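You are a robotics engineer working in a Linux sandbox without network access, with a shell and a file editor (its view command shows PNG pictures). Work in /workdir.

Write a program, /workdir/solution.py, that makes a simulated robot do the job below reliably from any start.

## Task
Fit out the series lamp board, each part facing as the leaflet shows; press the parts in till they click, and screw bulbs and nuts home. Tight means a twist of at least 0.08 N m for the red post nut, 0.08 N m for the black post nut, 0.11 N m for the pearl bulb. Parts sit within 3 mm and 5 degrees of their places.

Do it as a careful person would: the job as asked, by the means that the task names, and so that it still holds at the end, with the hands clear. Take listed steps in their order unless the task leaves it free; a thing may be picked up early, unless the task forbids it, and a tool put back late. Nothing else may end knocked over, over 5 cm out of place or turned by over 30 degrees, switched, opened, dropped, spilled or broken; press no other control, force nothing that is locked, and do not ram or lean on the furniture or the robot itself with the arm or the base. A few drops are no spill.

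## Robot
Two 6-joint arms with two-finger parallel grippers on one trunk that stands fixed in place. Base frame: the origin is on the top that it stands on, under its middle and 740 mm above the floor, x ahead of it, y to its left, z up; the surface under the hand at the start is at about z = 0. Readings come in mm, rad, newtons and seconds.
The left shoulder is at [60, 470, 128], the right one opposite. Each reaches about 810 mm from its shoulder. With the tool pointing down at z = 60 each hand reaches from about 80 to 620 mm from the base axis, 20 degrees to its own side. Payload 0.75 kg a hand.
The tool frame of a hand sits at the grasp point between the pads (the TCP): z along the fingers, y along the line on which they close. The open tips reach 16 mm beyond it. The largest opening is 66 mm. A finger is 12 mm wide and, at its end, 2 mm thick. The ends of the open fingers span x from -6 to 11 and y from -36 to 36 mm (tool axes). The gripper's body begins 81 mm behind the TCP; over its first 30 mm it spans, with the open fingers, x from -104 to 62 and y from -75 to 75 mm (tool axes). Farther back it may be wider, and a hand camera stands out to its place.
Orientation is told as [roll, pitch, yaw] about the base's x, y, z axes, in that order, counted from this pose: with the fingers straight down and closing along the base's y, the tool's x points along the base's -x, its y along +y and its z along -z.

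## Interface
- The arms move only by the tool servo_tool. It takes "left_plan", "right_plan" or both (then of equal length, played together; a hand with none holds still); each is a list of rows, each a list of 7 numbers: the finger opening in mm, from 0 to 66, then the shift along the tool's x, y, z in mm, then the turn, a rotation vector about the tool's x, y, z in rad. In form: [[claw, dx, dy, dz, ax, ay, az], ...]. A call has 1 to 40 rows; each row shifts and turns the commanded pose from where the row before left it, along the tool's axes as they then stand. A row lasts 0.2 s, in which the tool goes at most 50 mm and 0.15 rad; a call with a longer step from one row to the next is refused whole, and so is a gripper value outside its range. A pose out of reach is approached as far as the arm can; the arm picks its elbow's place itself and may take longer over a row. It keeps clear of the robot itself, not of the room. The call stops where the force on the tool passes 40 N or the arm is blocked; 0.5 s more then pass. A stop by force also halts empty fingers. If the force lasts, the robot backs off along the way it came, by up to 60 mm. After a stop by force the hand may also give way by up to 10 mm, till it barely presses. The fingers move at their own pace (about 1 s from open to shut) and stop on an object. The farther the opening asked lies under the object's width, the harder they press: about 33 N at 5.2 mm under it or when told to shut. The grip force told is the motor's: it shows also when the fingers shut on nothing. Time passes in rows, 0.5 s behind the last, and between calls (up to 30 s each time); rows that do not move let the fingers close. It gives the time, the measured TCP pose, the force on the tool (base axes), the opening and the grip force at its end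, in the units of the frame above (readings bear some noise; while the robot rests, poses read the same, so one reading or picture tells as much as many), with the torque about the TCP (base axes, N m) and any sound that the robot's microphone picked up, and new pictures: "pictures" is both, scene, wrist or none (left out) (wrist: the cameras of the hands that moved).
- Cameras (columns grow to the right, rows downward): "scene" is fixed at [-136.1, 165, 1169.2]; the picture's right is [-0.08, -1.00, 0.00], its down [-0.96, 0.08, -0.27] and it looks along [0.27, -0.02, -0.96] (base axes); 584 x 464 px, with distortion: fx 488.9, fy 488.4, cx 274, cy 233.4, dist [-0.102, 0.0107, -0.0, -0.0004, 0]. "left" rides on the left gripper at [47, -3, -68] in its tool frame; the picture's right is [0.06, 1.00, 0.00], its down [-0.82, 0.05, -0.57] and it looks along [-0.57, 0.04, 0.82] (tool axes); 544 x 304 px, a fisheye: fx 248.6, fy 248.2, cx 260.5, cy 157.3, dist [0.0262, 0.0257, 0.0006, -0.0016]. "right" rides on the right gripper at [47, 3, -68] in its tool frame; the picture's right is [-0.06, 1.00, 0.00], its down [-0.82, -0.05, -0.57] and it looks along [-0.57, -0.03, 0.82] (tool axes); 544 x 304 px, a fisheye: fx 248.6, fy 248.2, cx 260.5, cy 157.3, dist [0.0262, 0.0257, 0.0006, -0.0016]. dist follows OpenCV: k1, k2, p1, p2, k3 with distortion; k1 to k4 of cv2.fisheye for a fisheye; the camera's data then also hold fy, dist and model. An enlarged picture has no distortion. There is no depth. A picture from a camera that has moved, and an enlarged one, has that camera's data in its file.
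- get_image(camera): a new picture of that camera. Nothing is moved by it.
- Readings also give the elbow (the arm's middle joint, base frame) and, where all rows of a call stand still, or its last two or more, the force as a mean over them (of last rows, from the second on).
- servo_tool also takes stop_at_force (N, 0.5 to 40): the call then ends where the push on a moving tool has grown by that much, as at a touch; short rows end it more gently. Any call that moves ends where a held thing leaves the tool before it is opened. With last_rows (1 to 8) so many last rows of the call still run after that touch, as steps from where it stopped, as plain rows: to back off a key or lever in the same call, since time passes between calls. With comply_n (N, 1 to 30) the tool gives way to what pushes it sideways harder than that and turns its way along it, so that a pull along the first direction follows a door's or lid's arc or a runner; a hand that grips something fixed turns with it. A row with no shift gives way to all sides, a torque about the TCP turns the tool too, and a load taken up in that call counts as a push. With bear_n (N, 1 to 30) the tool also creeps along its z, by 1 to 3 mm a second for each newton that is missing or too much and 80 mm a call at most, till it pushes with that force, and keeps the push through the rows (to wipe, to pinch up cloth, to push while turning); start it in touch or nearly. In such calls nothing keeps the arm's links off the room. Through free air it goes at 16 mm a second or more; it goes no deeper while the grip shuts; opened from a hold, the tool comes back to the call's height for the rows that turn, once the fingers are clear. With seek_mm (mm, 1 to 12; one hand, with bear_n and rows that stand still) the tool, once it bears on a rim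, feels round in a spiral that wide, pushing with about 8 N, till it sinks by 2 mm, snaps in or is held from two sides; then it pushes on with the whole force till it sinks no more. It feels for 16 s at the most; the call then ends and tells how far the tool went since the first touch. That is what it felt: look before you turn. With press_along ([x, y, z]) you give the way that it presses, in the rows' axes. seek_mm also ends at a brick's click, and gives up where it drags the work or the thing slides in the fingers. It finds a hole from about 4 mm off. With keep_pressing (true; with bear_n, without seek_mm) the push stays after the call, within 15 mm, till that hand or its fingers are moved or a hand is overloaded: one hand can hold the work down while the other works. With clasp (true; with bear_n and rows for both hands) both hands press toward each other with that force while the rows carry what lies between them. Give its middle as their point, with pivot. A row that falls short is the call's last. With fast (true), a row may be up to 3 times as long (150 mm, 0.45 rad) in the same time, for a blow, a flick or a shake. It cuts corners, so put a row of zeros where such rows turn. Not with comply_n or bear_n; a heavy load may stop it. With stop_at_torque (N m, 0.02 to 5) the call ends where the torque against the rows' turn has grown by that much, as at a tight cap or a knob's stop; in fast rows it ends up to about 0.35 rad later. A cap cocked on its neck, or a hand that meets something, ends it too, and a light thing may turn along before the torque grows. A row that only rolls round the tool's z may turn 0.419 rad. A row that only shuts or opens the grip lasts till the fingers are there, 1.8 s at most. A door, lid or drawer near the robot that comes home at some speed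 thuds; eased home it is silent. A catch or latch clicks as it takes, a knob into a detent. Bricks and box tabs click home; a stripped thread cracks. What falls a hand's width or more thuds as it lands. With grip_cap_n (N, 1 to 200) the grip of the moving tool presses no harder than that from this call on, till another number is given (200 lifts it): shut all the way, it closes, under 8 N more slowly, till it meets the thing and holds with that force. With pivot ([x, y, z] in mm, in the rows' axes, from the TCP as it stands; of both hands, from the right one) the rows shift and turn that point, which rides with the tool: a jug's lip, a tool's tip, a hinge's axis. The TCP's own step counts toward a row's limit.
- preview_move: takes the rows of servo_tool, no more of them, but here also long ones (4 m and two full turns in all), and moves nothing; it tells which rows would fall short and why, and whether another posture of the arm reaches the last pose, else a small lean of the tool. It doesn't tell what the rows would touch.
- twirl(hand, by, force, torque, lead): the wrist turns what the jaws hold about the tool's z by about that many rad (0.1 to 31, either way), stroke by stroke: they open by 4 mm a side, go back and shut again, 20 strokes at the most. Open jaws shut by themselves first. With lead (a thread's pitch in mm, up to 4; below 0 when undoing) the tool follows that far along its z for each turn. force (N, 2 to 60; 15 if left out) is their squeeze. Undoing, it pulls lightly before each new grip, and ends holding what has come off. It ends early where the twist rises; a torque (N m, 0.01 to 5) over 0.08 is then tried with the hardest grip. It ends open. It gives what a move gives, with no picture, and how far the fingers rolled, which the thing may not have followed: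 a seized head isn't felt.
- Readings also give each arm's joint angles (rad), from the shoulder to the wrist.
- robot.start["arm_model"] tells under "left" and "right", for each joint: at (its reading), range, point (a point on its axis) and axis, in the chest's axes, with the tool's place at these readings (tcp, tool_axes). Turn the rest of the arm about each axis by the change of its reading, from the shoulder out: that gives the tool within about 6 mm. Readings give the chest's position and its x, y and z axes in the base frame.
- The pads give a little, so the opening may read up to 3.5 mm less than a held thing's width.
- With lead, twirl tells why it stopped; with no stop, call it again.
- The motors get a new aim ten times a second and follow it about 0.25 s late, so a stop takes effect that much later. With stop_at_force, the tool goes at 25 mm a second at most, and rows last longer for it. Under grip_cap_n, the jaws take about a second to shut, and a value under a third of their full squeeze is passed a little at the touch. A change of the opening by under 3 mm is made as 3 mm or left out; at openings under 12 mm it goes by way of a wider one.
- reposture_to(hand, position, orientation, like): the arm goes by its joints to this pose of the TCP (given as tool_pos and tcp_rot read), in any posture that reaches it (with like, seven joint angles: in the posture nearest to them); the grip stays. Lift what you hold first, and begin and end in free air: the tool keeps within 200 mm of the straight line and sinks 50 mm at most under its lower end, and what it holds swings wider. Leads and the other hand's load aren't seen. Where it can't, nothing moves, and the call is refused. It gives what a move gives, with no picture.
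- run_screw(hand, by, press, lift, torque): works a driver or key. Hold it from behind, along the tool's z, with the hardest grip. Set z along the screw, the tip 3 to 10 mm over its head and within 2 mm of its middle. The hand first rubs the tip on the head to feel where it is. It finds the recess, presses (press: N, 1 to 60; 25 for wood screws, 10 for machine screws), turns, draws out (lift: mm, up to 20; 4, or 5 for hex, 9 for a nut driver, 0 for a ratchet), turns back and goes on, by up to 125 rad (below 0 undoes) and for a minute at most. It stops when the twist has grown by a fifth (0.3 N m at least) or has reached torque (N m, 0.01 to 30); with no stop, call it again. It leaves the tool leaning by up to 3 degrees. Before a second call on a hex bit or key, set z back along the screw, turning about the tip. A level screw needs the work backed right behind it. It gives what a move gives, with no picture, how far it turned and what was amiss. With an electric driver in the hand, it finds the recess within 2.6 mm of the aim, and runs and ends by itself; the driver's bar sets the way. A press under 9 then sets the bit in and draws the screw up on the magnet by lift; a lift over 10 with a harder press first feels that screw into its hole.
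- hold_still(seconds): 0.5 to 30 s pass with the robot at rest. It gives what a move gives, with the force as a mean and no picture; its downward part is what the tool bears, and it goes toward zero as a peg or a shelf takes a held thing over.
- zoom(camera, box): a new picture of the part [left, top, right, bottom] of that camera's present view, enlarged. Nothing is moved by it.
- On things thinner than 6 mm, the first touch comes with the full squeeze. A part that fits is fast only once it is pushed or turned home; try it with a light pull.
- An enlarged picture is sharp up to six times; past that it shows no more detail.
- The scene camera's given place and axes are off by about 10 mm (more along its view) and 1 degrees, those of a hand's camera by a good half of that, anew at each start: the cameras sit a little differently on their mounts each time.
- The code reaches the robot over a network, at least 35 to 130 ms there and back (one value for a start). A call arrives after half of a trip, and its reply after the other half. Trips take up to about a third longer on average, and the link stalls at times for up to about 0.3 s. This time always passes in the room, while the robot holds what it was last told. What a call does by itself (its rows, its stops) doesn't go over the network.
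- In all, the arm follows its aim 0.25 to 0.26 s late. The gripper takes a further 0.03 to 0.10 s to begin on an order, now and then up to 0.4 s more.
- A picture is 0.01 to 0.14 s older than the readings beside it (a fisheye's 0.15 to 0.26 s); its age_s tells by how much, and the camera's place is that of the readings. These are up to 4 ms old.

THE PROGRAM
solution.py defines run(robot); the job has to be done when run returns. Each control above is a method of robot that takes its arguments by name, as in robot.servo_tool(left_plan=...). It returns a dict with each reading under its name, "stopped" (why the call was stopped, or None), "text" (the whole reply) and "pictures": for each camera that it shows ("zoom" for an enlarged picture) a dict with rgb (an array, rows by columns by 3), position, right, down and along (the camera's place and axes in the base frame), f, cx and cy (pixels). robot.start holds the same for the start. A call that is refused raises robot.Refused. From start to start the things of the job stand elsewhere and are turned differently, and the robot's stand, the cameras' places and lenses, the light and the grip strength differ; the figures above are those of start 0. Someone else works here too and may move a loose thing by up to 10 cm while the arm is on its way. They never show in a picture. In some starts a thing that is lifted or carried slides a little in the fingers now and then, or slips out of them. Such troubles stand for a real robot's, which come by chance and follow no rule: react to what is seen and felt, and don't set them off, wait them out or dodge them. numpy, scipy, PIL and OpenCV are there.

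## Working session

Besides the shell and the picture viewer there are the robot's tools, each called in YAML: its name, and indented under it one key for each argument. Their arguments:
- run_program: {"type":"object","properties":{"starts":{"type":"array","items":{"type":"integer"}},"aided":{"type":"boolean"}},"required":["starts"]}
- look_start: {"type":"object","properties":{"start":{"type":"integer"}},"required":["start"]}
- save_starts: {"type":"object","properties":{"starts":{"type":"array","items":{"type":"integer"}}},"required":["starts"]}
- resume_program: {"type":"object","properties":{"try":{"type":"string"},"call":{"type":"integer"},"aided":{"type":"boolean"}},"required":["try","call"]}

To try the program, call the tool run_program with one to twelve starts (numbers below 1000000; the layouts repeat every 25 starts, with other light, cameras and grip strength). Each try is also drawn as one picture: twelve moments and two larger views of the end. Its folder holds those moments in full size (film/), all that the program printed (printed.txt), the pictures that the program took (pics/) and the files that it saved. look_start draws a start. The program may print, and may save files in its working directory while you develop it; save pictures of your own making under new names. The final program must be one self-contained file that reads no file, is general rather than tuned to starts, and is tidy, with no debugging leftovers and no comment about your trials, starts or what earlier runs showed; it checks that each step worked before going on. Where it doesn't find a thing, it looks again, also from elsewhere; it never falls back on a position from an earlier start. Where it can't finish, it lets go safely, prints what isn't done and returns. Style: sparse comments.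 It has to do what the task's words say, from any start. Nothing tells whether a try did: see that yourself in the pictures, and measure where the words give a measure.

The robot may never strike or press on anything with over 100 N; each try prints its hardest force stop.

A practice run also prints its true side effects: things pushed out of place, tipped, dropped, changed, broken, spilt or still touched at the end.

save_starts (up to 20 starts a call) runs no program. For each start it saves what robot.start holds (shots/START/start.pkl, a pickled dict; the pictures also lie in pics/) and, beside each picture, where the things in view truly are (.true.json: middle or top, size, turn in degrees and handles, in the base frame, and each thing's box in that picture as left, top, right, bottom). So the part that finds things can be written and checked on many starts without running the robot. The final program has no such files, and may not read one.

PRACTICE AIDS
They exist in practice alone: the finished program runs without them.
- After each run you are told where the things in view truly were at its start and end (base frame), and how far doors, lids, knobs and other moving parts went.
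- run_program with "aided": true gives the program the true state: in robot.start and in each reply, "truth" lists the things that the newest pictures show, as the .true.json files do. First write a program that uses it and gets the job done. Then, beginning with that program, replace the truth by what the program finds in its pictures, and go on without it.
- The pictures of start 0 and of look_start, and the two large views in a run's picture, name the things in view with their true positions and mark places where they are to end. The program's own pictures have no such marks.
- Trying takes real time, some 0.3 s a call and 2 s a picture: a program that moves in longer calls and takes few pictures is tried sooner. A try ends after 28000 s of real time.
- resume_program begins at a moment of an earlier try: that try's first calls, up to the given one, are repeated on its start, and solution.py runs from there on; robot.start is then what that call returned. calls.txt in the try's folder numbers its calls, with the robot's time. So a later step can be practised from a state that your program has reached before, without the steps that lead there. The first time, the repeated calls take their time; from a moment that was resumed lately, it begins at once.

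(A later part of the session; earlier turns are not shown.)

```bash
cd /workdir && cat src/i_detect.py src/j_plan.py
```

```text
# ---------------------------------------------------------------- finding things in a picture

TABLE = np.array([[-70.0, -610.0], [680.0, 610.0]])


def on_plane(view, camera, uv, z=0.0):
    """Where the pixels' rays meet the level z; far away for rays that miss it."""
    rays = view.rays(uv) @ camera[:3, :3].T
    return camera[:3, 3] + rays * ((z - camera[2, 3]) / np.minimum(rays[:, 2], -1e-3))[:, None]


def from_above(view, camera, z, cell):
    """The picture laid out on the level z over the table: its colours, which cells are in view, and their places."""
    x, y = np.meshgrid(*(np.arange(a, b, cell) for a, b in TABLE.T), indexing="ij")
    places = np.stack([x, y, np.full_like(x, z)], -1)
    P = apply(inv(camera), places)
    uv = view.project(P)
    return view.sample(uv), view.inside(uv) & (P[..., 2] > 0.3 * np.linalg.norm(P, axis=-1)), places


def table_colour(view, camera):
    colours, seen, _ = from_above(view, camera, 0.0, 8.0)
    colours = colours[seen]
    grey = colours[(colours.max(1) < 1.45 * colours.min(1)) & (colours.mean(1) > 55) & (colours.mean(1) < 200)]
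    return np.median(grey, 0) if len(grey) > 20 else PALETTE[MATERIAL["table"]]


def find_board(view, camera, shape, others=()):
    """The board's fit in the camera's axes, sought all over the table by the colour of its wood."""
    cell = 5.0
    colours, seen, places = from_above(view, camera, TOP, cell)
    r, g, b = np.moveaxis(colours / table_colour(view, camera), -1, 0)
    wood = seen & (r > 1.25 * g) & (r > 1.4 * b) & (r < 2.6 * g)
    bare = seen & (np.abs(np.log((r + 0.01) / (b + 0.01))) < 0.15) & (g > 0.7) & (g < 1.3)
    votes = wood.astype(np.float32) - bare
    grid = np.stack(np.meshgrid(*[np.arange(-42, 43) * cell] * 2, indexing="ij"), -1)
    best = (0.0, np.eye(4))
    for yaw in np.arange(0, np.pi, np.pi / 60):
        inside = (np.abs(grid @ turn((0, 0, yaw))[:2, :2]) < (180, 100)).all(-1)
        total = cv2.filter2D(votes, -1, inside.astype(np.float32), borderType=cv2.BORDER_CONSTANT)
        k = np.unravel_index(total.argmax(), total.shape)
        if total[k] > best[0]:
            best = (total[k], flat(*places[k][:2], yaw))
    guesses = [inv(camera) @ best[1] @ flat(0, 0, yaw) for yaw in (0, np.pi)]
    reach = 45 * view.f[0] / max(norm(guesses[0][:3, 3]), 100)
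    fits = [find_pose(view, shape, T, np.array([30, 30, 20, 0.03, 0.03, 0.08]), reach, others, about=(0, 0, TOP))
            for T in guesses]
    return max(fits, key=lambda fit: fit.score)


def find_leaflet(view, camera):
    """The leaflet's pose by the white of its lower and side margins, and how plainly they show."""
    light = (view.image / table_colour(view, camera)).min(2)
    lean = twist([0, 0, 0, 0, np.pi / 6, 0])
    along, up = np.linspace(-200, 200, 25), np.linspace(10, 200, 12)
    border = [((y, 4), (y, -10)) for y in along] + [((s * 206, z), (s * 220, z)) for z in up for s in (1, -1)]
    border = apply(lean, np.pad(np.array(border), ((0, 0), (0, 0), (1, 0))))
    x, y = np.meshgrid(np.arange(380, 680, 5.0), np.arange(-330, 330, 5.0))
    spots = np.c_[x.ravel(), y.ravel(), np.zeros(x.size)]
    best = (0.0, None)
    for yaw in np.linspace(-0.08, 0.08, 5):
        uv = view.project(apply(inv(camera), spots[:, None, None] + border @ turn((0, 0, yaw)).T))
        u, v = np.moveaxis(np.clip(np.round(uv), 0, view.size - 1).astype(int), -1, 0)
        inner, outer = np.moveaxis(light[v, u], -1, 0)
        score = (np.clip((inner - outer) / 0.3, -0.3, 1) * (inner > 1.25) * view.inside(uv).all(-1)).mean(1)
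        if score.max() > best[0]:
            best = (float(score.max()), flat(*spots[score.argmax(), :2], yaw))
    return best


HUE_OF = {"white": "light", "cream": "light", "black": "dark", "bore": "dark", "red": "red", "teal": "teal",
          "beech": "yellow"}


def levels(view, camera):
    """The picture's colours as multiples of the table's nearby."""
    level = view.image / table_colour(view, camera)
    mean = level.mean(2)
    bare = (level.max(2) < 1.2 * level.min(2)) & (mean > 0.65) & (mean < 1.25)
    small = cv2.resize(np.dstack([mean * bare, bare]).astype(np.float32), (32, 32), interpolation=cv2.INTER_AREA)
    small = cv2.GaussianBlur(small, (0, 0), 2.5)
    return level / cv2.resize((small[..., 0] + 0.02) / (small[..., 1] + 0.02), tuple(view.size))[..., None]


def hues(level, lax=0.0):
    """Masks of the parts' colours; lax ones allow for glare and shade."""
    r, g, b = np.moveaxis(level, -1, 0)
    return {"light": (level.min(-1) > 1.22 - 0.22 * lax) & (r < 1.3 * g),
            "dark": (level.max(-1) < 0.66 + 0.34 * lax) & ((g < 1.35 * r) & (r < 1.5 * g) | (lax > 0)),
            "red": (r > (1.9 - 0.72 * lax) * g) & (r > 0.6 - 0.3 * lax),
            "teal": np.minimum(g, b) > (1.3 - 0.15 * lax) * r,
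            "yellow": (g > 1.3 * b) & (r > 1.08 * g) & (r < 1.5 * g)}


def likeness(view, level, kind, T, others, cells=72):
    """How well a thing's colours show where the pose T puts them, and nowhere round about."""
    uv = view.project(apply(T, kind.shape.points))
    if view.inside(uv, 0).mean() < 0.85:
        return 0.0
    pad = 0.2 * np.ptp(uv, axis=0).min()
    grid = np.stack(np.meshgrid(*np.linspace(uv.min(0) - pad, uv.max(0) + pad, cells).T), -1).reshape(-1, 2)
    rays = view.rays(grid)
    depth, material, normal = kind.shape.cast(inv(T)[:3, 3], rays @ T[:3, :3])
    plain = view.inside(grid, 0)
    for other, To in others:
        plain &= other.cast(inv(To)[:3, 3], rays @ To[:3, :3])[0] >= depth
    if plain[material >= 0].sum() < 0.6 * (material >= 0).sum():
        return 0.0
    colours = level[tuple(np.clip(np.round(grid), 0, view.size - 1).astype(int).T[::-1])]
    masks, shares = hues(colours, 1.0), []
    masks["dark"] |= colours.max(1) < 0.75 * np.percentile(colours.max(1), 90)
    for name, hue in HUE_OF.items():
        own = ndimage.binary_erosion((material == MATERIAL[name]).reshape(cells, -1)).ravel()
        own &= plain & (normal[:, 2] > 0.5) & (normal @ T[2, :3] < -0.3)
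        if own.sum() >= 3:
            blots = hues(colours)["dark"][own].mean() if name == "white" else 0.0
            shares.append(masks[hue][own].mean() - 4 * blots)
    outside = plain & ~ndimage.binary_dilation((material >= 0).reshape(cells, -1), iterations=2).ravel()
    spill = hues(colours, -0.6 * (kind.hue == "dark"))[kind.hue][outside].sum() / max((material >= 0).sum(), 1)
    return float(np.clip(min(shares, default=0.0) / 0.8, 0, 1) * np.exp(-3 * spill))


def covered(view, others):
    """The pixels that known shapes take up."""
    mask = np.zeros(view.rgb.shape[:2], np.uint8)
    for shape, T in others:
        for solid in shape.solids:
            P = apply(T, solid.rings.reshape(-1, 3))
            if P[:, 2].min() > 5:
                cv2.fillConvexPoly(mask, cv2.convexHull(np.clip(view.project(P), -1e4, 1e4).astype(np.int32)), 1)
    return mask > 0


def patches(view, camera, level, others):
    """The patches of colour on the table that may be things: their area, hue, middle pixel and direction."""
    free = ~covered(view, others)
    for hue, mask in hues(level).items():
        mask = cv2.morphologyEx((mask & free).astype(np.uint8), cv2.MORPH_OPEN, np.ones((2, 2)))
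        for contour in cv2.findContours(mask, cv2.RETR_EXTERNAL, cv2.CHAIN_APPROX_NONE)[0]:
            hull = cv2.convexHull(contour)
            middle, size, angle = cv2.minAreaRect(on_plane(view, camera, hull, 15.0)[:, :2].astype(np.float32))
            if len(contour) > 20 and (TABLE[0] < middle).all() and (middle < TABLE[1]).all() and min(size) > 9:
                yaw = np.radians(angle) + (np.pi / 2 if size[1] > size[0] else 0)
                yield cv2.contourArea(hull), hue, view.project(apply(inv(camera), np.r_[middle, 15.0])), yaw


def identify(view, camera, level, others, guesses, reach=12.0):
    """The thing that best explains the picture, out of guesses (kind, pose in the room) up to `reach` mm off."""

    def spread(kind):
        return np.array([reach, reach, 5, 0.02, 0.02, 0.15 if kind.period else 0.001])

    def judge(kind, start, prior, pixels):
        fit = fit_pose(view, kind.shape, start, spread(kind), pixels, prior, others, about=kind.middle)
        like = likeness(view, level, kind, fit.T, others) if fit.score > 0.3 else 0.0
        return Thing(kind, camera @ fit.T, fit.score * (0.2 + 0.8 * like), fit)

    ranked, tried, best = [], [], None
    for kind, P in guesses:
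        T = inv(camera) @ P
        line = Outline(view, kind.shape, T, (), limit=70)
        if len(line) >= 20:
            shifts, grain = likely_shifts(view, line, T, max(reach * view.f[0] / norm(T[:3, 3]), 4), 1)
            ranked += [(score, kind, T, line, pixels, grain) for score, pixels in shifts]
    ranked.sort(key=lambda entry: -entry[0])
    for score, kind, T, line, pixels, grain in ranked:
        tried.append(kind)
        if tried.count(kind) <= 3 and score > 0.7 * ranked[0][0]:
            thing = judge(kind, shifted(view, line, T, pixels, spread(kind), kind.middle), T, 3.0 * grain + 2)
            first = thing.T
            for yaw in kind.lookalike_turns() if tried.count(kind) == 1 and thing.fit.score > 0.4 else ():
                turned = inv(camera) @ first @ flat(0, 0, yaw)
                thing = max(thing, judge(kind, turned, turned, 4.0), key=lambda thing: thing.quality)
            if best is None or thing.quality > best.quality:
                best = thing
    return best


def find_things(view, camera, others, known=(), kinds=KINDS):
    """The things standing on the table in a picture, but for those already known there."""
    level, found = levels(view, camera), []
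    for area, hue, pixel, yaw in sorted(patches(view, camera, level, others), key=lambda patch: -patch[0]):
        u, v = np.clip(pixel, 0, view.size - 1).astype(int)
        if covered(view, [(thing.kind.shape, inv(camera) @ thing.T) for thing in [*known, *found]])[v, u]:
            continue
        guesses = []
        for kind in kinds:
            x, y, _ = on_plane(view, camera, pixel, 0.7 * kind.size[2])[0]
            uv = view.project(apply(inv(camera) @ flat(x, y, yaw), kind.shape.points[::3]))
            if kind.hue == hue and 0.3 < area / cv2.contourArea(cv2.convexHull(uv.astype(np.float32))) < 2.2:
                guesses += [(kind, flat(x, y, yaw + a)) for a in kind.yaws(np.pi if kind.size[0] > 100 else np.pi / 12)]
        thing = identify(view, camera, level, others, guesses)
        if thing and thing.quality > 0.4:
            x, y, _ = on_plane(view, camera, view.project(apply(inv(camera), thing.middle)), thing.kind.middle[2])[0]
            found.append(Thing(thing.kind, flat(x, y, yaw_of(thing.T)), thing.quality))
    return found


# ---------------------------------------------------------------- choosing grasps and ways

class Grasp:
    """The tool's pose T in a part's axes, leaning about the line on which the fingers close."""

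    def __init__(self, kind, turned, width, height, depth, lean):
        if kind is not BULB:
            height += max(0.0, depth * (np.cos(lean) - 1) + 5 * abs(np.sin(lean)))
        self.T = (flat(0, 0, turned, height) @ pose(rot=turn((0, lean, 0)) @ DOWN_AXES)
                  @ shift(x=0 if kind.thread else -2, z=depth - TIP[2]))
        self.width, self.lean, self.depth = width, lean, depth
        self.opening = min(66.0, width + 16)
        self.cost = 60 * abs(lean) + 1.2 * max(depth - 14, 0)


@lru_cache
def grasps_of(kind):
    return [Grasp(kind, *grip, lean) for grip in kind.grips for lean in (0, 0.2, -0.2, 0.4, -0.4)]


class Route:
    """One carry: an arm, its grasp, and the part's pose at the end, on the board or on the table."""

    def __init__(self, cost, arm, grasp, goal, final):
        self.cost, self.arm, self.grasp, self.goal, self.final = cost, arm, grasp, goal, final


class Room:
    """What is known to stand where."""

    def __init__(self, arms):
        self.arms = arms
        self.board = self.leaflet = None
        self.things, self.fitted = [], []
        self.solids = board_solids()
        self.shape = Shape(self.solids, 2.0)

    def add_fitted(self, kind, place):
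        self.fitted.append((kind, place))
        self.solids += [s.moved(flat(*place, 0, kind.seat)) for s in kind.shape.solids]
        self.shape = Shape(self.solids, 2.0)

    def blocks(self, without=None):
        """All obstacles but the robot itself; the board's body comes first."""
        blocks = [] if self.board is None else blocks_of(self.solids, self.board)
        if self.leaflet is not None:
            blocks += [Block(self.leaflet @ twist([0, 0, 0, 0, np.pi / 6, 0]) @ shift(z=150), (4, 214, 152)),
                       Block(self.leaflet @ shift(100, 0, 40), (80, 214, 40))]
        return blocks + [thing.block() for thing in self.things if thing is not without]

    def is_table(self, p):
        """Whether a point lies over the open table."""
        x, y, _ = (np.inf,) * 3 if self.leaflet is None else apply(inv(self.leaflet), p)
        return x < -22 or abs(y) > 215

    def own_blocks(self):
        bases = [arm.shoulder for arm in self.arms]
        mast = np.mean(bases, 0) - (60, 0, 0)
        return [post(p, r, h) for p in bases for r, h in ((100, 70), (60, 170))] + [post(mast, 52, 70), post(mast, 28, 900)]

    def rate(self, arm, T, opening, blocks, own, ground=0.0, least=3.0, ample=14.0):
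        """The cost of standing at T: infinite where the arm can't, or where the hand would touch something."""
        stretch = arm.stretch(T)
        if stretch > FULL_STRETCH - 2:
            return np.inf
        points = apply(T, hand_points(opening))
        if points[:, 2].min() < ground + 0.5:
            return np.inf
        clear = gap(points, blocks, ample)
        if clear < least:
            return np.inf
        q = arm.calibration.joints(T)
        margin = np.minimum(q - JOINT_RANGE[:, 0], JOINT_RANGE[:, 1] - q).min()
        clear_of_self = gap(points, own, 26.0)
        if clear_of_self < 26 or arm.near_foot(T):
            clear_of_self = min([clear_of_self] + [foot_gap(arm, arm.raised(T, h)) - 13 for h in (0, 35)])
        if margin < 0.16 or q[4] < 0.25 or clear_of_self < 4:
            return np.inf
        return (60 * (1 - clear / ample) ** 2 + 0.15 * (26 - clear_of_self) ** 2 + 0.025 * max(stretch - 560, 0) ** 2
                + 1.5 * abs(q[5]))

    def rate_place(self, arm, kind, place, H, width):
        """The cost of holding a part at its place, with its pose H in the tool's axes, and that pose of the part."""
        own, blocks = self.own_blocks(), self.blocks()[1:]
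        best = (np.inf, None)
        for yaw in np.arange(0, 6.28, kind.period or np.pi / 8):
            S = self.board @ flat(*place, yaw, kind.seat)
            T = S @ inv(H)
            entering = arm.stretch(shift(z=kind.entry - kind.seat) @ T)
            if entering < FULL_STRETCH + 1:
                cost = self.rate(arm, T, min(width + 8, 66.0), blocks, own, TOP, 0.3, 5.0) + max(entering - 590, 0)
                best = min(best, (cost, S), key=lambda entry: entry[0])
        return best

    def endings(self, kind, place):
        """The routes that end at a place of the board, cheapest first, without their beginnings."""
        routes, known = [], {}
        for arm in self.arms:
            for grasp in grasps_of(kind):
                if kind.thread and grasp.lean:
                    continue
                key = (arm, grasp.depth if kind.thread else grasp)
                if key not in known:
                    known[key] = grasp, self.rate_place(arm, kind, place, inv(grasp.T), grasp.width)
                first, (cost, S) = known[key]
                if cost < np.inf:
                    routes.append(Route(cost + grasp.cost, arm, grasp, S @ first.T @ inv(grasp.T), True))
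        return sorted(routes, key=lambda route: route.cost)

    def direct_routes(self, thing, endings):
        blocks, own, routes = self.blocks(thing), self.own_blocks(), []
        for end in endings:
            T = thing.T @ end.grasp.T
            cost = self.rate(end.arm, T, end.grasp.opening, blocks, own)
            if cost < np.inf:
                spin = abs(end.arm.joints(T)[5] - end.arm.joints(end.goal @ end.grasp.T)[5])
                routes.append(Route(cost + end.cost + spin, end.arm, end.grasp, end.goal, True))
        return sorted(routes, key=lambda route: route.cost)

    def free_spots(self, thing, arms):
        """Empty spots of the table, the handiest for all the given arms first."""
        x, y = np.meshgrid(np.arange(0, 480, 20.0), np.arange(-500, 501, 20.0))
        spots = np.c_[x.ravel(), y.ravel(), np.full(x.size, 8.0)]
        clear = np.min([block.distance(spots) for block in self.blocks(thing) + self.own_blocks()], 0)
        clear -= thing.kind.size[:2].min() / 2
        reach = np.array([np.linalg.norm(spots[:, :2] - arm.shoulder[:2], axis=1) for arm in arms])
        cost = (np.maximum(reach.max(0) - 540, 0) + np.maximum(260 - reach.min(0), 0) + 1.5 * np.maximum(55 - clear, 0)
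                + 0.03 * np.linalg.norm(spots[:, :2] - thing.T[:2, 3], axis=1))
        return [spots[k, :2] for k in np.argsort(cost) if clear[k] > 18 and reach[:, k].max() < 680]

    def relay_routes(self, thing, endings):
        """Routes that stand the thing on the table, where one of the endings can take it up."""
        kind, blocks, own = thing.kind, self.blocks(thing), self.own_blocks()
        beginnings = [(self.rate(arm, thing.T @ grasp.T, grasp.opening, blocks, own) + grasp.cost, arm, grasp)
                      for arm in self.arms for grasp in grasps_of(kind)]
        beginnings = sorted((b for b in beginnings if b[0] < np.inf), key=lambda b: b[0])
        routes = []
        for first in self.arms:
            for second in self.arms:
                begins = [b for b in beginnings if b[1] is first][:14]
                ends = [end for end in endings if end.arm is second][:16]
                if not begins or not ends:
                    continue
                for k, spot in enumerate(self.free_spots(thing, (first, second))[:60]):
                    if k >= 8 and min((r.cost for r in routes), default=np.inf) < begins[0][0] + ends[0].cost + 20 + k:
                        break
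                    for yaw in np.arange(12) * np.pi / 6:
                        Q = flat(*spot, yaw)
                        if gap(apply(Q, kind.shape.points[::6]), blocks + own, 15.0) < 15:
                            continue
                        a, grasp = self.cheapest(first, Q, [(b[0], b[2]) for b in begins], blocks, own)
                        if a < np.inf:
                            b, _ = self.cheapest(second, Q, [(end.cost, end.grasp) for end in ends], blocks, own)
                            if b < np.inf:
                                routes.append(Route(a + b, first, grasp, Q, False))
        return sorted(routes, key=lambda route: route.cost)

    def cheapest(self, arm, P, offers, blocks, own):
        """The least of the offers (cost, grasp), sorted by cost, with the cost of that grasp at P added."""
        best = (np.inf, None)
        for cost, grasp in offers:
            if cost >= best[0]:
                break
            total = cost + self.rate(arm, P @ grasp.T, grasp.opening, blocks, own, least=8.0)
            best = min(best, (total, grasp), key=lambda entry: entry[0])
        return best

    def crossing(self, arm, goal, load=None):
        """Joint angles that lead up, across and down to `goal`; `load` holds points of what is carried."""
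        points = hand_points(max(round(arm.opening), round(arm.claw)))
        points = points if load is None else np.r_[points, load]
        blocks, start, best = self.blocks(), arm.tool, (-np.inf, None)
        own = self.own_blocks()
        pace = 1.0 if load is None else 0.55
        for floor, draw in ((100, 0), (100, 70), (125, 0), (150, 0), (150, 70), (150, 150), (200, 0), (200, 150), (270, 150)):
            lifted = [arm.raised(T, max(0, floor - apply(T, points)[:, 2].min())) for T in (start, goal)]
            a, b = (arm.joints(T) for T in lifted)
            middle = arm.calibration.tool((a + b) / 2)
            inward = -draw * unit((middle[:3, 3] - arm.shoulder) * (1, 1, 0))
            bulge = arm.joints(shift(*inward) @ middle) - (a + b) / 2
            n = int(max(np.abs(b - a).max() / 0.125, np.abs(b - a)[:3].sum() / (0.1 * pace))) + 2
            steps = np.cumsum(np.r_[0.5, np.ones(n - 2), 0.5]) / (n - 1)
            across = [a + t * (b - a) + np.sin(np.pi * t) * bulge * (draw > 0) for t in steps]
            swept = [apply(arm.calibration.tool(q), points) for q in across]
            ends = min(gap(swept[0], own, 24.0), gap(swept[-1], own, 24.0))
            clear = min(min(gap(p, blocks, 24.0), gap(p, own, 24.0) - ends + 24, p[:, 2].min() - 58) for p in swept)
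            if clear > best[0]:
                best = (clear, arm.line(lifted[0], 40 * pace) + across + arm.line(goal, 20.0, lifted[1]))
            if clear >= 20:
                break
        dbg("      crossing", floor, draw, best[0], len(best[1]))
        return best[1]
```

```bash
cd /workdir && cat src/k_job.py; cat dev/hooks.py dev/e11.py
```

```text
# ---------------------------------------------------------------- looking round

CELLS = np.stack(np.meshgrid(np.arange(-20, 601, 20.0), np.arange(-580, 581, 20.0), [0.0], indexing="ij"), -1)[:, :, 0]


def gaze(eye, target, yaw, mount):
    """The tool, turned by about `yaw`, with its camera at `eye` and the target in view beyond the fingertips."""
    R = upright(eye, yaw)[:3, :3]
    sight, wanted = R @ (-np.sin(0.3), 0, np.cos(0.3)), unit(np.asarray(target, float) - eye)
    axis = np.cross(sight, wanted)
    R = turn(unit(axis) * min(np.arctan2(norm(axis), sight @ wanted), 0.55)) @ R
    return pose(eye - R @ mount[:3, 3], R)


def bearing(v):
    return float(np.arctan2(v[1], v[0]))


def around(p, radius):
    return ring(2 * radius, p[2], p[0], p[1], 8)


class Scout:
    """Moves the arms about and keeps track of what stands where."""

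    def __init__(self, robot):
        self.robot = robot
        self.scene = Eye(robot, "scene")
        self.scene.camera = self.scene.lens.told
        self.arms = [Arm(robot, "left"), Arm(robot, "right")]
        self.room = Room(self.arms)
        self.working = self.load = None

    # ---- getting about

    def cross(self, arm, goal, rest):
        carried = self.load.points if self.load and self.load.arm is arm else None
        arm.follow(self.room.crossing(arm, goal, carried), rest)

    def park(self, arm):
        self.cross(arm, upright(arm.shoulder + (250, -30 * arm.chain.sign, 130), 0), 1)

    def make_way(self, arm):
        if self.working not in (None, arm):
            self.park(self.working)
        self.working = arm

    def travel(self, arm, goal):
        self.make_way(arm)
        self.cross(arm, goal, 2)

    # ---- the board

    def fixed_shapes(self, eye):
        """The board, the leaflet and the fingers in a camera's axes."""
        shapes = [(self.room.shape, self.room.board), (LEAFLET, self.room.leaflet)]
        return [(shape, inv(eye.camera) @ T) for shape, T in shapes if T is not None] + eye.in_the_way()

    def locate_board(self):
        """Finds the board and the leaflet; the room's axes are laid so that the board stands flat where it is seen."""
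        view = self.scene.look()
        fit = find_board(view, self.scene.camera, self.room.shape)
        dbg("board by scene", fit.score)
        keep("scene", view)
        if fit.score > 0.35:
            seen = self.scene.camera @ fit.T
            close = self.scene.look(apply(seen, rect(390, 230, TOP)))
            finer = fit_pose(close, self.room.shape, fit.T, np.array([30, 30, 20, 0.02, 0.02, 0.08]), 6,
                             inv(self.scene.camera) @ flat(*seen[:2, 3], yaw_of(seen)), about=(0, 0, TOP))
            dbg("finer", finer.score, deg(untwist(inv(fit.T) @ finer.T)))
            self.room.board = flat(*seen[:2, 3], yaw_of(seen))
            self.scene.camera = self.room.board @ inv(finer.T)
        plain, leaflet = find_leaflet(view, self.scene.camera)
        dbg("leaflet", plain, leaflet[:3, 3])
        self.room.leaflet = leaflet if plain > 0.45 else None

    def follow_board(self):
        """Looks from afar where the board has got to."""
        self.make_way(None)
        room, camera = self.room, self.scene.camera
        view = self.scene.look(around(room.board[:3, 3], 330))
        fit = find_board(view, camera, room.shape)
        seen = camera @ fit.T
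        fit = fit_pose(view, room.shape, fit.T, np.array([30, 30, 0.5, 0.002, 0.002, 0.08]), 6,
                       inv(camera) @ levelled(seen, 0.0), about=(0, 0, TOP))
        dbg("    board anew", fit.score, deg(untwist(inv(room.board) @ camera @ fit.T)))
        if fit.score > 0.35:
            room.board = levelled(camera @ fit.T, 0.0)

    def sight_board(self, arm, reach, spread):
        """The board's fit in a hand's picture, and the point of the board under the hand."""
        view, load = arm.look(), self.load
        if not (arm.knows_fingers or load):
            arm.sight_fingers(view)
        about = np.r_[np.clip(apply(inv(self.room.board), arm.tool[:3, 3])[:2], (-170, -90), (170, 90)), TOP]
        others = arm.in_the_way() + ([(load.kind.shape, inv(arm.camera) @ load.T)] if load else [])
        T = inv(arm.camera) @ self.room.board
        fit = find_pose(view, self.room.shape, T, np.array(spread), reach, others, about=about)
        n = keep("board", view, T=fit.T, cam=arm.camera, q=arm.q, side=arm.name, op=arm.opening, mount=arm.calibration.mount())
        dbg("    board", n, fit.score, fit.count, deg(untwist(inv(pose(about)) @ inv(T) @ fit.T @ pose(about))))
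        return fit, about

    def note_board(self, arm, fit, about):
        arm.calibration.add(arm.q, self.room.board, fit, about, [0.25] * 3 + [0.0015] * 3)

    def calibrate(self, arm):
        """Learns the arm's errors from its fingers and from the board, seen in several postures."""
        room, mount = self.room, arm.calibration.mount()
        centre = np.array([280.0, 0.0, TOP]) if room.board is None else apply(room.board, UP * TOP)
        way = unit((centre - arm.shoulder) * (1, 1, 0))
        self.travel(arm, gaze(arm.shoulder + 330 * way + 250 * UP, centre, bearing(way), mount))
        view = arm.look()
        if not arm.knows_fingers:
            arm.sight_fingers(view)
        fit = find_board(view, arm.camera, room.shape, arm.in_the_way())
        keep("first", view, T=fit.T, cam=arm.camera, q=arm.q, side=arm.name, op=arm.opening, mount=arm.calibration.mount())
        dbg("    first", fit.score, deg(untwist(inv(room.board) @ arm.camera @ fit.T)))
        if fit.score > 0.35:
            if room.board is None:
                seen = arm.camera @ fit.T
                room.board = flat(*seen[:2, 3], yaw_of(seen))
            self.note_board(arm, fit, UP * TOP)
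        if room.board is None:
            return
        if room.leaflet is None:
            plain, leaflet = find_leaflet(view, arm.camera)
            room.leaflet = leaflet if plain > 0.35 else None
        centre = apply(room.board, UP * TOP)
        near = apply(room.board, np.r_[np.clip(apply(inv(room.board), arm.shoulder)[:2], (-130, -50), (130, 50)), TOP])
        way, inward, side = unit((near - arm.shoulder) * (1, 1, 0)), bearing(centre - near), arm.chain.sign
        out = min(norm((near - arm.shoulder)[:2]), 480)
        far = unit((centre - arm.shoulder) * (1, 1, 0)) * min(norm((centre - arm.shoulder)[:2]), 540)
        for T in (upright(arm.shoulder + out * way + 15 * UP, inward - 1.2 * side),
                  upright(arm.shoulder + far + 15 * UP, bearing(far) - 1.9 * side),
                  upright(arm.shoulder + out * way + 35 * UP, inward + 1.0 * side),
                  gaze(arm.shoulder + 190 * way + 95 * UP, near, bearing(way), mount)):
            self.travel(arm, T)
            fit, about = self.sight_board(arm, 36, [10, 10, 10, 0.04, 0.04, 0.04])
            if fit.score > 0.42 and fit.count > 150:
                self.note_board(arm, fit, about)

    def get_bearings(self):
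        for arm in self.arms:
            self.park(arm)
        self.locate_board()
        for arm in self.arms:
            self.calibrate(arm)

    # ---- the loose things

    def surplus(self, kind):
        """How many more of a kind are known than there have to be."""
        known = [thing.kind for thing in self.room.things] + [kind for kind, _ in self.room.fitted]
        return known.count(kind) - max(len(kind.places), 1)

    def lacking(self, kinds):
        return [kind for kind in kinds if self.surplus(kind) < 0]

    def note_things(self, eye, view):
        """Notes the new things in a picture; of two sightings at one spot the better is kept."""
        room = self.room
        keep("scan", view, cam=eye.camera, eye=eye.name, board=room.board, leaflet=room.leaflet,
             op=getattr(eye, "opening", 0), mount=eye.calibration.mount() if eye is not self.scene else None)
        sure = [thing for thing in room.things if thing.quality > 0.68]
        for thing in find_things(view, eye.camera, self.fixed_shapes(eye), sure):
            dbg("    seen", eye.name, thing.kind.name, thing.quality, thing.T[:3, 3], yaw_of(thing.T) * 57.3)
            rivals = [other for other in room.things if norm((other.middle - thing.middle)[:2]) < 22]
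            if thing.quality > 0.52 and room.is_table(thing.middle) and all(other.quality < thing.quality for other in rivals):
                room.things = [other for other in room.things if other not in rivals] + [thing]

    def scan(self, eye, spot, radius):
        """Looks round a spot of the table; gives the cells of the table that need no further look."""
        view = eye.look(around((*spot[:2], 0), radius))
        self.note_things(eye, view)
        pixels = view.project(apply(inv(eye.camera), CELLS))
        clear = ~covered(view, self.fixed_shapes(eye))
        if eye is self.scene:
            level = levels(view, eye.camera)
            clear &= (np.abs(level - 0.98) < 0.2).all(2)
        clear = cv2.erode(clear.astype(np.uint8), np.ones((9, 9) if eye is self.scene else (41, 41)))
        u, v = np.moveaxis(np.clip(pixels, 0, view.size - 1).astype(int), -1, 0)
        return view.inside(pixels, 30) & (clear[v, u] > 0)

    def scan_by_hand(self, spot, turned=0.0, height=370.0):
        arm = min(self.arms, key=lambda arm: norm(arm.shoulder[:2] - spot[:2]) - 40 * (arm is self.working))
        out = (spot - arm.shoulder) * (1, 1, 0)
        eye = arm.shoulder * (1, 1, 0) + unit(out) * np.clip(norm(out) - 110, 190, 400)
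        eye[0] = max(eye[0], np.sqrt(max(210 ** 2 - eye[1] ** 2, 0)))
        arm.claw = 66.0
        self.travel(arm, gaze(eye + height * UP, spot, bearing(out) + turned, arm.calibration.mount()))
        return self.scan(arm, spot, 0.5 * height)

    def survey(self, kinds, turned=0.0):
        """Searches the table for these kinds: from afar, then with a hand wherever the view was blocked.

        With the hands `turned`, it's a second search: by hand alone, and trusting no kind of which too many are known.
        """
        self.make_way(None)
        if turned:
            self.room.things = [thing for thing in self.room.things if self.surplus(thing.kind) <= 0]
        cells = CELLS.reshape(-1, 3)
        unseen = np.min([block.distance(cells) for block in self.room.blocks() + self.room.own_blocks()], 0) > 12
        unseen &= np.min([np.linalg.norm(cells - arm.shoulder, axis=1) for arm in self.arms], 0) < 660
        unseen = unseen.reshape(CELLS.shape[:2])
        for x in (120, 460):
            for y in (-470, -160, 160, 470):
                if self.lacking(kinds) and not turned:
                    unseen &= ~self.scan(self.scene, (x, y), 200)
        for thing in self.room.things:
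            unseen &= thing.block().distance(cells).reshape(unseen.shape) > 20
        for _ in range(20):
            dbg("  lacking", [k.name for k in self.lacking(kinds)], unseen.sum())
            if not (self.lacking(kinds) and unseen.any()):
                break
            crowd = ndimage.gaussian_filter(unseen.astype(float), 3.0, mode="constant") * unseen
            spot = cells[crowd.argmax()]
            unseen &= ~self.scan_by_hand(spot, turned) & (np.linalg.norm(CELLS - spot, axis=2) > 45)



import pickle as _pk, time as _tm, io as _io, base64 as _b64, zlib as _zl
LOG=[]; _OUT=[]; TRACK=[]; _T0=_tm.time(); CHECK={}
def dbg(*a):
    if isinstance(a[0],str) and a[0].strip()=='crossing' and a[3]>=20: return
    with np.printoptions(suppress=True,precision=2,linewidth=200): _OUT.append(' '.join(f'{v:.2f}' if isinstance(v,float) else str(v) for v in a))
def dbg_heard(r):
    if r.get('heard'): dbg('      HEARD',r['heard'],r['clock'])
def deg(v): return np.asarray(v)*[1,1,1,57.3,57.3,57.3]
def said(r): return ' | '.join(l for l in r['text'].split('\n') if not l.startswith(('left_','right_','chest','truth')) and 'joints allow' not in l)[:220]
def track(a,start,way,heading,rest,n):
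    TRACK.append(dict(side=a.name,start=start,prev=way[-2] if len(way)>1 else start,goal=way[-1],aim=a.chain.inverse(a.aim),q=a.q,heading=heading,rest=rest,n=n,miss=(a.tool-a.calibration.tool(way[-1]))[:3,3],claw=a.claw))
_vi=View.__init__
def _vi2(self,pic): _vi(self,pic); self.pic=pic
View.__init__=_vi2
def keep(tag,view,**kw): LOG.append(dict(tag=tag,pic=view.pic,**kw)); return len(LOG)-1
class Counter:
    def __init__(s,r,n=0): s._r=r; s.n=n; s.start=r.start; s.Refused=r.Refused; s.clock=0; s.wait=0
    def __getattr__(s,k):
        f=getattr(s._r,k)
        def g(**kw):
            s.n+=1; t=_tm.time()
            try: r=f(**kw)
            finally: s.wait+=_tm.time()-t
            s.clock=r.get('clock',s.clock); return r
        return g
def state_of(j):
    def lens(v): return {k:(np.zeros(x.shape,np.uint8) if k=='rgb' else x) for k,x in v.pic.items()}
    arms=[dict(side=a.name,lens=lens(a.lens),x=a.calibration.x,mount=a.calibration.told_mount,reply={k:v for k,v in a.reply.items() if k not in('pictures','truth')},
        **{k:getattr(a,k) for k in ('claw','aim','heading','bias','moved','q','read','opening')}) for a in j.arms]
    r=j.room
    return dict(arms=arms,scene=lens(j.scene.lens),camera=j.scene.camera,board=r.board,leaflet=r.leaflet,things=[(t.kind.name,t.T,t.quality) for t in r.things],
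        fitted=[(k.name,p) for k,p in r.fitted],working=j.working and j.working.name,n=j.robot.n)
def checkpoint(j,tag):
    if j.load is None: CHECK[j.robot.n]=_zl.compress(_pk.dumps(state_of(j)))
    dbg('==',tag,'call',j.robot.n,'clock',j.robot.clock)
def revive(robot,blob):
    d=_pk.loads(_zl.decompress(_b64.b64decode(blob))); NK={k.name:k for k in KINDS}; robot=Counter(robot,d['n'])
    j=Fitter.__new__(Fitter); j.robot=robot; j.load=None; j.arms=[]
    j.scene=Eye.__new__(Eye); j.scene.robot,j.scene.name,j.scene.lens,j.scene.camera=robot,'scene',View(d['scene']),d['camera']
    for e in d['arms']:
        a=Arm.__new__(Arm); a.robot,a.name,a.lens=robot,e['side'],View(e['lens']); a.chain=Chain(a.name); a.calibration=Calibration(a.chain,e['mount']); a.calibration.x=e['x']
        a.knows_fingers,a.clicked=True,False
        for k in ('claw','aim','heading','bias','moved','q','read','opening','reply'): setattr(a,k,e[k])
        j.arms.append(a)
    r=j.room=Room(j.arms); r.board,r.leaflet=d['board'],d['leaflet']; r.things=[Thing(NK[k],T,q) for k,T,q in d['things']]
    for k,p in d['fitted']: r.add_fitted(NK[k],p)
    j.working=next((a for a in j.arms if a.name==d['working']),None)
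    return j
def dump(robot=None):
    _pk.dump(LOG,open('log.pkl','wb')); _pk.dump(TRACK,open('track.pkl','wb')); _pk.dump(CHECK,open('check.pkl','wb')); open('dbg.txt','w').write('\n'.join(_OUT)+'\n')
    print('real',round(_tm.time()-_T0),'in calls',robot and round(robot.wait))
def dbg_peek(j,arm,site):
    if 'truth' not in j.robot.start: return
    r=j.robot.get_image(camera=arm.name); tr=r.get('truth'); tr=tr['things'] if isinstance(tr,dict) else tr
    n=keep('peek',View(r['pictures'][arm.name]),cam=arm.camera,site=site,op=arm.opening,mount=arm.calibration.mount(),board=j.room.board)
    dbg('        peek',n,'tq',arm.reply[arm.name+'_ft_torque'],'F',arm.reply[arm.name+'_force'],[(x['name'][:6],x['centre'],x['yaw'],x.get('tilt')) for x in tr if 'board' in x['name'] or 'bulb' in x['name'] and x['centre'][2]>50])
def dbg_look(eye):
    dbg('        look',keep('look',View(eye.robot.get_image(camera=eye.name)['pictures'][eye.name]),cam=eye.camera))
ONLY=None
LIMIT=6
BLOB=None
class Abort(BaseException): pass
_dbg=dbg; _n=[0]
def dbg(*a):
    _dbg(*a)
    if a[0]=='  SETBACK':
        _n[0]+=1
        if _n[0]>=LIMIT: raise Abort()
def run(robot):
    j=None
    try:
        if BLOB: j=revive(robot,BLOB)
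        else:
            j=Fitter(Counter(robot)); j.get_bearings(); checkpoint(j,'survey')
            j.survey(KINDS)
        for step in STEPS:
            for kind in step:
                for place in kind.places:
                    if ONLY and kind not in ONLY or (kind,place) in j.room.fitted: continue
                    checkpoint(j,f'{kind.name} {place}')
                    try: j.fit_part(kind,place)
                    except Defeat as why:
                        print('failed',kind.name,why); dbg('  DEFEAT',why)
                        if j.load and not j.load.lost: raise Abort()
        j.make_way(None); checkpoint(j,'end')
    except Abort: print('aborted')
    finally: print('setbacks',_n[0]); dump(j and j.robot)
```

```bash
cd /workdir && cat src/l_work.py
```

```text
# ---------------------------------------------------------------- the job

class Load:
    """A part in a hand, with its pose H in the tool's axes."""

    def __init__(self, kind, route, H):
        self.kind, self.route, self.H = kind, route, H
        self.arm, self.grasp = route.arm, route.grasp
        self.width, self.tries = self.arm.opening, 0

    @property
    def T(self):
        return self.arm.tool @ self.H

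    @property
    def points(self):
        return apply(self.H, self.kind.shape.points[::8])

    @property
    def aim(self):
        """The point of the tool that has to be placed, and the turn that may remain."""
        return self.H[:3, 3], min(0.018, 1.2 / self.kind.size[0])

    @property
    def slid(self):
        off = self.grasp.T @ self.H
        return off[2, 3] < -3 or norm(off[:2, 3]) > 4 or tilt_of(off) > 0.07

    @property
    def lost(self):
        return self.arm.opening < self.width - max(5.0, 0.2 * self.width)


class Fitter(Scout):
    """Picks the parts up and fits them to the board."""

    # ---- choosing

    def choose(self, kind, place):
        """The part to take next for a place, and the way to carry it."""
        room = self.room
        for turned in (0.0, 0.9, -0.9):
            if not any(thing.kind is kind for thing in room.things):
                self.survey([kind], turned)
        left = sum((kind, spot) not in room.fitted for spot in kind.places)
        things = sorted((thing for thing in room.things if thing.kind is kind), key=lambda thing: -thing.quality)[:left]
        if not things:
            raise Defeat("it is nowhere to be seen")
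        endings = room.endings(kind, place)
        offers = [(route.cost, thing, route) for thing in things for route in room.direct_routes(thing, endings)[:6]]
        if endings and min((offer[0] for offer in offers), default=np.inf) > endings[0].cost + 110:
            for thing in things:
                relays = room.relay_routes(thing, endings)[:6]
                offers += [(route.cost + 60, thing, route) for route in relays]
                if relays:
                    break
        for _, thing, route in sorted(offers, key=lambda offer: offer[0]):
            T = thing.T @ route.grasp.T
            near_self = gap(apply(T, hand_points(route.grasp.opening)), room.own_blocks(), 32.0) < 32
            self.make_way(route.arm)
            if not near_self or route.arm.can_go(shift(z=90) @ T, T):
                dbg("  route", route.arm.name, "final" if route.final else route.goal[:2, 3], route.cost, "lean", route.grasp.lean,
                    "w", route.grasp.width, "d", route.grasp.depth, "at", thing.T[:2, 3], yaw_of(thing.T) * 57.3)
                return thing, route
        room.things = [thing for thing in room.things if thing.kind is not kind]
        raise Setback("there is no way to bring it to its place")

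    # ---- picking up

    def recognise(self, arm, thing):
        """Looks from above whether a thing is still about where it was, and what stands round it."""
        view = arm.look(around(thing.middle, 40 + thing.kind.size.max() / 2))
        seen = identify(view, arm.camera, levels(view, arm.camera), self.fixed_shapes(arm), [(thing.kind, thing.T)], 16)
        n = keep("part", view, kind=thing.kind.name, cam=arm.camera, P=thing.T, T=seen and seen.fit.T, op=arm.opening,
                 mount=arm.calibration.mount(), board=self.room.board, leaflet=self.room.leaflet)
        dbg("    part", n, *((seen.quality, seen.fit.score, deg(untwist(inv(thing.T) @ seen.T))) if seen else ()))
        if not (seen and seen.quality > 0.3 and abs(seen.T[2, 3]) < 10):
            self.room.things.remove(thing)
            self.note_things(arm, view)
            if self.lacking([thing.kind]):
                self.scan_by_hand(thing.T[:3, 3], height=400.0)
            raise Setback("it isn't where it was")
        thing.T, thing.quality = levelled(seen.T, 0.0), 1.0
        self.note_things(arm, view)
        return levelled(seen.T)

    def pick(self, thing, route):
        room, arm, grasp, kind = self.room, route.arm, route.grasp, thing.kind
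        over = kind.size[2] - apply(grasp.T, TIP)[2]
        length = np.ptp(apply(inv(grasp.T), kind.corners)[:, 0])
        arm.claw = grasp.opening
        self.travel(arm, arm.raised(thing.T @ grasp.T, over + 40 + 0.3 * length) @ shift(x=max(0.0, length / 2 - 20)))
        P = self.recognise(arm, thing)
        if room.rate(arm, thing.T @ grasp.T, grasp.opening, room.blocks(thing), room.own_blocks(), least=1.0) == np.inf:
            raise Setback("it needs another grasp")
        arm.move(arm.raised(P @ grasp.T, over + 10), rest=2)
        view = arm.look(apply(P, kind.corners * 1.15))
        spread = np.array([2, 2, 3, 0.005, 0.005, 0.04 if kind.period else 0.001])
        fit = find_pose(view, kind.shape, inv(arm.camera) @ P, spread, 0.04 * view.f[0], self.fixed_shapes(arm),
                        None if kind is BULB else "table", kind.middle)
        n = keep("near", view, kind=kind.name, cam=arm.camera, P=P, T=fit.T, op=arm.opening, mount=arm.calibration.mount())
        dbg("    near", n, fit.score, deg(untwist(inv(P) @ arm.camera @ fit.T)))
        if fit.score < 0.3:
            grasp.cost += 10
            raise Setback("it has been moved")
        P = levelled(arm.camera @ fit.T)
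        for rise in (0.0, 2.5):
            T = shift(z=rise) @ P @ grasp.T
            arm.move(T, 12.0)
            if norm(arm.settle(T, 0.9, 1.2, 3)) > 6:
                grasp.cost += 25
                raise Setback("the hand doesn't get down to it")
            H = inv(arm.tool) @ P
            arm.grip(0)
            dbg("    grip", arm.opening, grasp.width, arm.reply[arm.name + "_grasp_force"])
            excess = arm.opening - grasp.width
            if -6 < excess < 1.2:
                break
            arm.grip(max(grasp.opening, arm.opening + 8))
            if rise or not 0 < excess < 12:
                grasp.cost += 25
                raise Setback("the fingers didn't close on it squarely")
        H[1, 3] = 0.0
        room.things.remove(thing)
        self.load = Load(kind, route, H)

    # ---- carrying

    def carry(self, goal):
        """Takes the load to a pose; tells whether it can be seen how it lies in the fingers."""
        load = self.load
        load.tries += 1
        self.travel(load.arm, goal @ inv(load.H))
        return self.sight_load()

    def sight_load(self):
        load, arm, kind = self.load, self.load.arm, self.load.kind
        if load.lost:
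            raise Setback("it has slipped out")
        view, mount = arm.look(apply(load.T, kind.corners * 1.25)), arm.calibration.mount()
        pinch, others, yaw = pose(TIP - 5 * UP), self.fixed_shapes(arm), 0.04 if kind.period else 0.001
        about, prior = (inv(load.H) @ pinch)[:3, 3], inv(mount) @ load.H
        fit = find_pose(view, kind.shape, prior, np.array([1.5, 1.5, 1.5, 0.007, 0.007, yaw]), 0.04 * view.f[0], others, None, about)
        first = fit.score
        for k, (slide, tilt) in enumerate(((0, 0), (5, 0), (5, 0.17), (5, -0.17), (0, 0.17), (0, -0.17), (10, 0), (-10, 0))):
            if k == 0 or fit.score < 0.5:
                guess = inv(mount) @ pinch @ twist([0, 0, slide, 0, tilt, 0]) @ inv(pinch) @ load.H
                other = find_pose(view, kind.shape, guess, np.array([2.5, 2.5, 3, 0.04, 0.04, yaw]), 0.07 * view.f[0],
                                  others, None, about)
                fit = other if other.score > fit.score + 0.04 else fit
        n = keep("held", view, kind=kind.name, cam=arm.camera, H=load.H, T=fit.T, op=arm.opening, mount=mount,
                 board=self.room.board, fitted=[(k.name, p) for k, p in self.room.fitted])
        dbg("    held", n, first, fit.score, deg(untwist(inv(pinch) @ mount @ fit.T @ inv(load.H) @ pinch)))
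        if fit.score > 0.3:
            load.H = mount @ fit.T
        return fit.score > 0.3

    def release(self, play=10.0):
        load, arm = self.load, self.load.arm
        if arm.claw < load.width:
            arm.relax()
            arm.grip(load.width + play)

    def let_go(self, play=10.0):
        arm = self.load.arm
        self.release(play)
        self.load = None
        arm.move(arm.raised(arm.tool, 40), 15.0)

    def put_down(self, goal):
        load, arm = self.load, self.load.arm
        self.carry(shift(z=25) @ goal)
        arm.move(shift(z=9) @ goal @ inv(load.H), 8.0)
        arm.lower(shift(z=1) @ goal @ inv(load.H), 9, load.H[:3, 3])
        dbg("    down", load.T[:3, 3], tilt_of(load.T) * 57.3)
        self.room.things.append(Thing(load.kind, levelled(load.T, 0.0)))
        dbg_look(arm)
        self.let_go(24)
        dbg_look(arm)

    def put_aside(self):
        """Stands the load on the nearest free spot that suits the hand."""
        room, load, arm = self.room, self.load, self.load.arm
        blocks, own = room.blocks(), room.own_blocks()
        for spot in room.free_spots(Thing(load.kind, load.T), [arm])[:80]:
            goals = [flat(*spot, yaw_of(load.T) + yaw) for yaw in np.arange(12) * np.pi / 6]
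            goals = [Q for Q in goals if gap(apply(Q, load.kind.shape.points[::6]), blocks + own, 15.0) >= 15]
            costs = [room.rate(arm, Q @ inv(load.H), min(66, round(load.width) + 10), blocks, own, -9, 8) for Q in goals]
            if min(costs, default=np.inf) < 40:
                return self.put_down(goals[np.argmin(costs)])
        raise Defeat("there is no room to put it down")

    # ---- fitting

    def local_board(self, arm):
        """The board's pose as this hand sees it from where it is."""
        room = self.room
        fit, about = self.sight_board(arm, 16, [4, 4, 4, 0.015, 0.015, 0.02])
        if fit.score < (0.5 if self.load.tries == 1 else 0.33):
            self.follow_board()
            raise Setback("the board isn't where it was")
        seen = arm.camera @ fit.T
        drift = untwist(inv(room.board @ pose(about)) @ seen @ pose(about))
        if norm(drift[:2]) > 2.5 or abs(drift[5]) > 0.012:
            room.board = room.board @ pose(about) @ flat(*drift[[0, 1, 5]]) @ pose(-about)
        return seen

    def offer(self, place):
        """Brings the load just over its place; gives the place's pose as the hand sees it."""
        load, arm, kind = self.load, self.load.arm, self.load.kind
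        cost, goal = self.room.rate_place(arm, kind, place, inv(load.grasp.T), load.grasp.width)
        if cost == np.inf:
            load.tries = np.inf
            raise Setback("this grasp doesn't suit its place any more")
        local = flat(*place, yaw_of(inv(self.room.board) @ goal))
        if not self.carry(self.room.board @ local @ shift(z=kind.entry + 18)):
            raise Setback("it can't be seen how it lies in the fingers")
        site = self.local_board(arm) @ local
        T = site @ shift(z=kind.entry + kind.hover) @ inv(load.H)
        arm.move(shift(z=7) @ T, 8.0)
        arm.lower(T, 0, *load.aim)
        arm.settle(T, 0.7, 2.5, 3, *load.aim)
        dbg("    offered", deg(untwist(inv(site) @ load.T)))
        return site

    def height_at(self, site):
        dbg("      at", deg(untwist(inv(site) @ self.load.T)))
        return (inv(site) @ self.load.T)[2, 3]

    def has_entered(self, site):
        return self.load.arm.clicked or self.height_at(site) < (self.load.kind.entry + self.load.kind.rest) / 2

    def back_off(self, site, why):
        load = self.load
        load.arm.move(shift(z=load.kind.entry + 18 - self.height_at(site)) @ load.arm.tool, 8.0)
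        raise Setback(why)

    def sink(self, site, force):
        """Lets the load down into its place, feeling round where it stands on the rim."""
        load, arm, kind = self.load, self.load.arm, self.load.kind
        arm.clicked = False
        arm.lower(site @ shift(z=kind.entry) @ inv(load.H), kind.entry - kind.rest, *load.aim)
        for options in ({}, {"seek_mm": 3}):
            if not self.has_entered(site):
                arm.bear(force, **options)
        if not self.has_entered(site):
            self.back_off(site, "it doesn't go in")

    def review(self, site, anew=False):
        """Looks how the load stands in its place, and takes a square hold of it if it has slid."""
        load, arm = self.load, self.load.arm
        arm.relax()
        self.sight_load()
        seen = inv(site) @ load.T
        if arm.clicked:
            return
        if not self.has_entered(site) or tilt_of(seen) > 0.2:
            self.back_off(site, "it doesn't go in")
        if load.slid or anew:
            P = site @ flat(0, 0, yaw_of(seen) if load.kind.round else 0, seen[2, 3])
            arm.grip(load.grasp.width + 9)
            arm.move(P @ load.grasp.T, 5.0)
            arm.settle(P @ load.grasp.T, 1.0, 1.5, 3)
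            load.H = inv(arm.tool) @ P
            arm.grip(0)
            dbg("      REGRIP", arm.opening)
            if load.lost:
                raise Setback("it has slipped out")

    def press(self, site, place):
        """Presses the load in till it has clicked, and stays in when the fingers open."""
        load, arm, kind = self.load, self.load.arm, self.load.kind
        self.sink(site, 8)
        for attempt, force in enumerate((24, 30, 30)):
            if not arm.clicked and (attempt or load.slid or kind.round):
                self.review(site, attempt > 1)
                askew = yaw_of(inv(site) @ load.T)
                if kind.round and abs(askew) > 0.02 and not arm.clicked:
                    arm.spin(askew, rest=1)
            if not arm.clicked:
                arm.bear(force)
                self.height_at(site)
            if arm.clicked:
                self.release()
                if arm.clicked:
                    return
                dbg("      POPPED")
                arm.grip(0)
        arm.relax()
        if not arm.clicked:
            self.back_off(site, "it doesn't click")

    def screw(self, site, place):
        """Turns the load home in strokes, slowly toward the end of its thread."""
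        load, arm, kind = self.load, self.load.arm, self.load.kind
        pitch, turns, tight = kind.thread
        self.sink(site, 5)
        if load.slid:
            self.review(site)
        arm.bear(5)
        arm.relax()
        bottom, T, trim = self.height_at(site), arm.tool, np.zeros(3)
        left, stalls = 2 * np.pi * turns, 0
        while left > -4 * np.pi and stalls < 4:
            start, quick = arm.roll, left > 1.9
            angle = min(2.85 - start, left - 1.5 if quick else 3.0)
            halted = False
            if angle > 0.3:
                step, limit = (0.41, 0.25) if quick else (0.1, 1.25 * tight)
                reply = arm.spin(angle, step, shift(*trim) @ T, pitch, stop_at_torque=limit)
                halted = bool(reply["stopped"])
                rolled = arm.roll - start
                left, bottom = left - rolled, max(bottom - pitch * rolled / (2 * np.pi), kind.seat)
                T = shift(z=-pitch * rolled / (2 * np.pi)) @ T
                dbg("      turned", rolled, "left", left, (T - arm.tool)[:3, 3], arm.opening, said(reply))
                dbg_peek(self, arm, site)
            if load.lost:
                break
            stalls += halted
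            if halted and arm.roll < 2.6 and (left < 1.0 or stalls > 2) and self.snug(tight):
                return
            if halted or arm.roll > 2.4:
                T = site @ shift(z=bottom) @ load.grasp.T
                arm.grip(load.grasp.width + 9)
                arm.spin(-2.85 - arm.roll, T=shift(*trim) @ T)
                miss, _ = arm.miss(T)
                trim += 0.6 * np.clip(miss, -4, 4)
                dbg("      back", miss)
                arm.settle(rolled_like(T, arm.tool), 2.0, 2.5, 3, TIP, 0.06)
                dbg_peek(self, arm, site)
                arm.grip(0)
                dbg("      shut", arm.opening, arm.miss(T)[0])
        self.room.add_fitted(kind, place)
        self.let_go()
        raise Defeat("it doesn't get tight")

    def snug(self, tight):
        """Gives the load a last bit of a turn; tells whether it resists as a tight one does."""
        arm, twists = self.load.arm, [0.0, 0.0]
        while len(twists) < 20 and arm.roll < 2.97:
            twists.append(arm.spin(0.03, rest=2)[arm.name + "_ft_torque"][2])
            dbg("      snug", twists[-1])
            if np.mean(twists[-2:]) > tight + 0.14 or twists[-1] > 0.32:
                return True
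        return np.mean(twists[-5:]) > tight + 0.08

    def advance(self, kind, place):
        """Takes the next step toward having a part of this kind in its place."""
        load = self.load
        if load is None:
            self.pick(*self.choose(kind, place))
        elif load.lost:
            dbg("  LOST at", load.T[:3, 3], self.robot.n)
            dbg_look(load.arm)
            dbg_look(self.scene)
            self.load = None
        elif load.tries >= 3:
            load.grasp.cost += 25
            self.put_aside()
        elif not load.route.final:
            self.put_down(load.route.goal)
        else:
            (self.screw if kind.thread else self.press)(self.offer(place), place)
            self.room.add_fitted(kind, place)
            self.let_go()

    def fit_part(self, kind, place):
        for _ in range(24):
            try:
                self.advance(kind, place)
            except (Setback, self.robot.Refused) as setback:
                dbg("  SETBACK", setback)
            if (kind, place) in self.room.fitted:
                return
        raise Defeat("it fails again and again")
```

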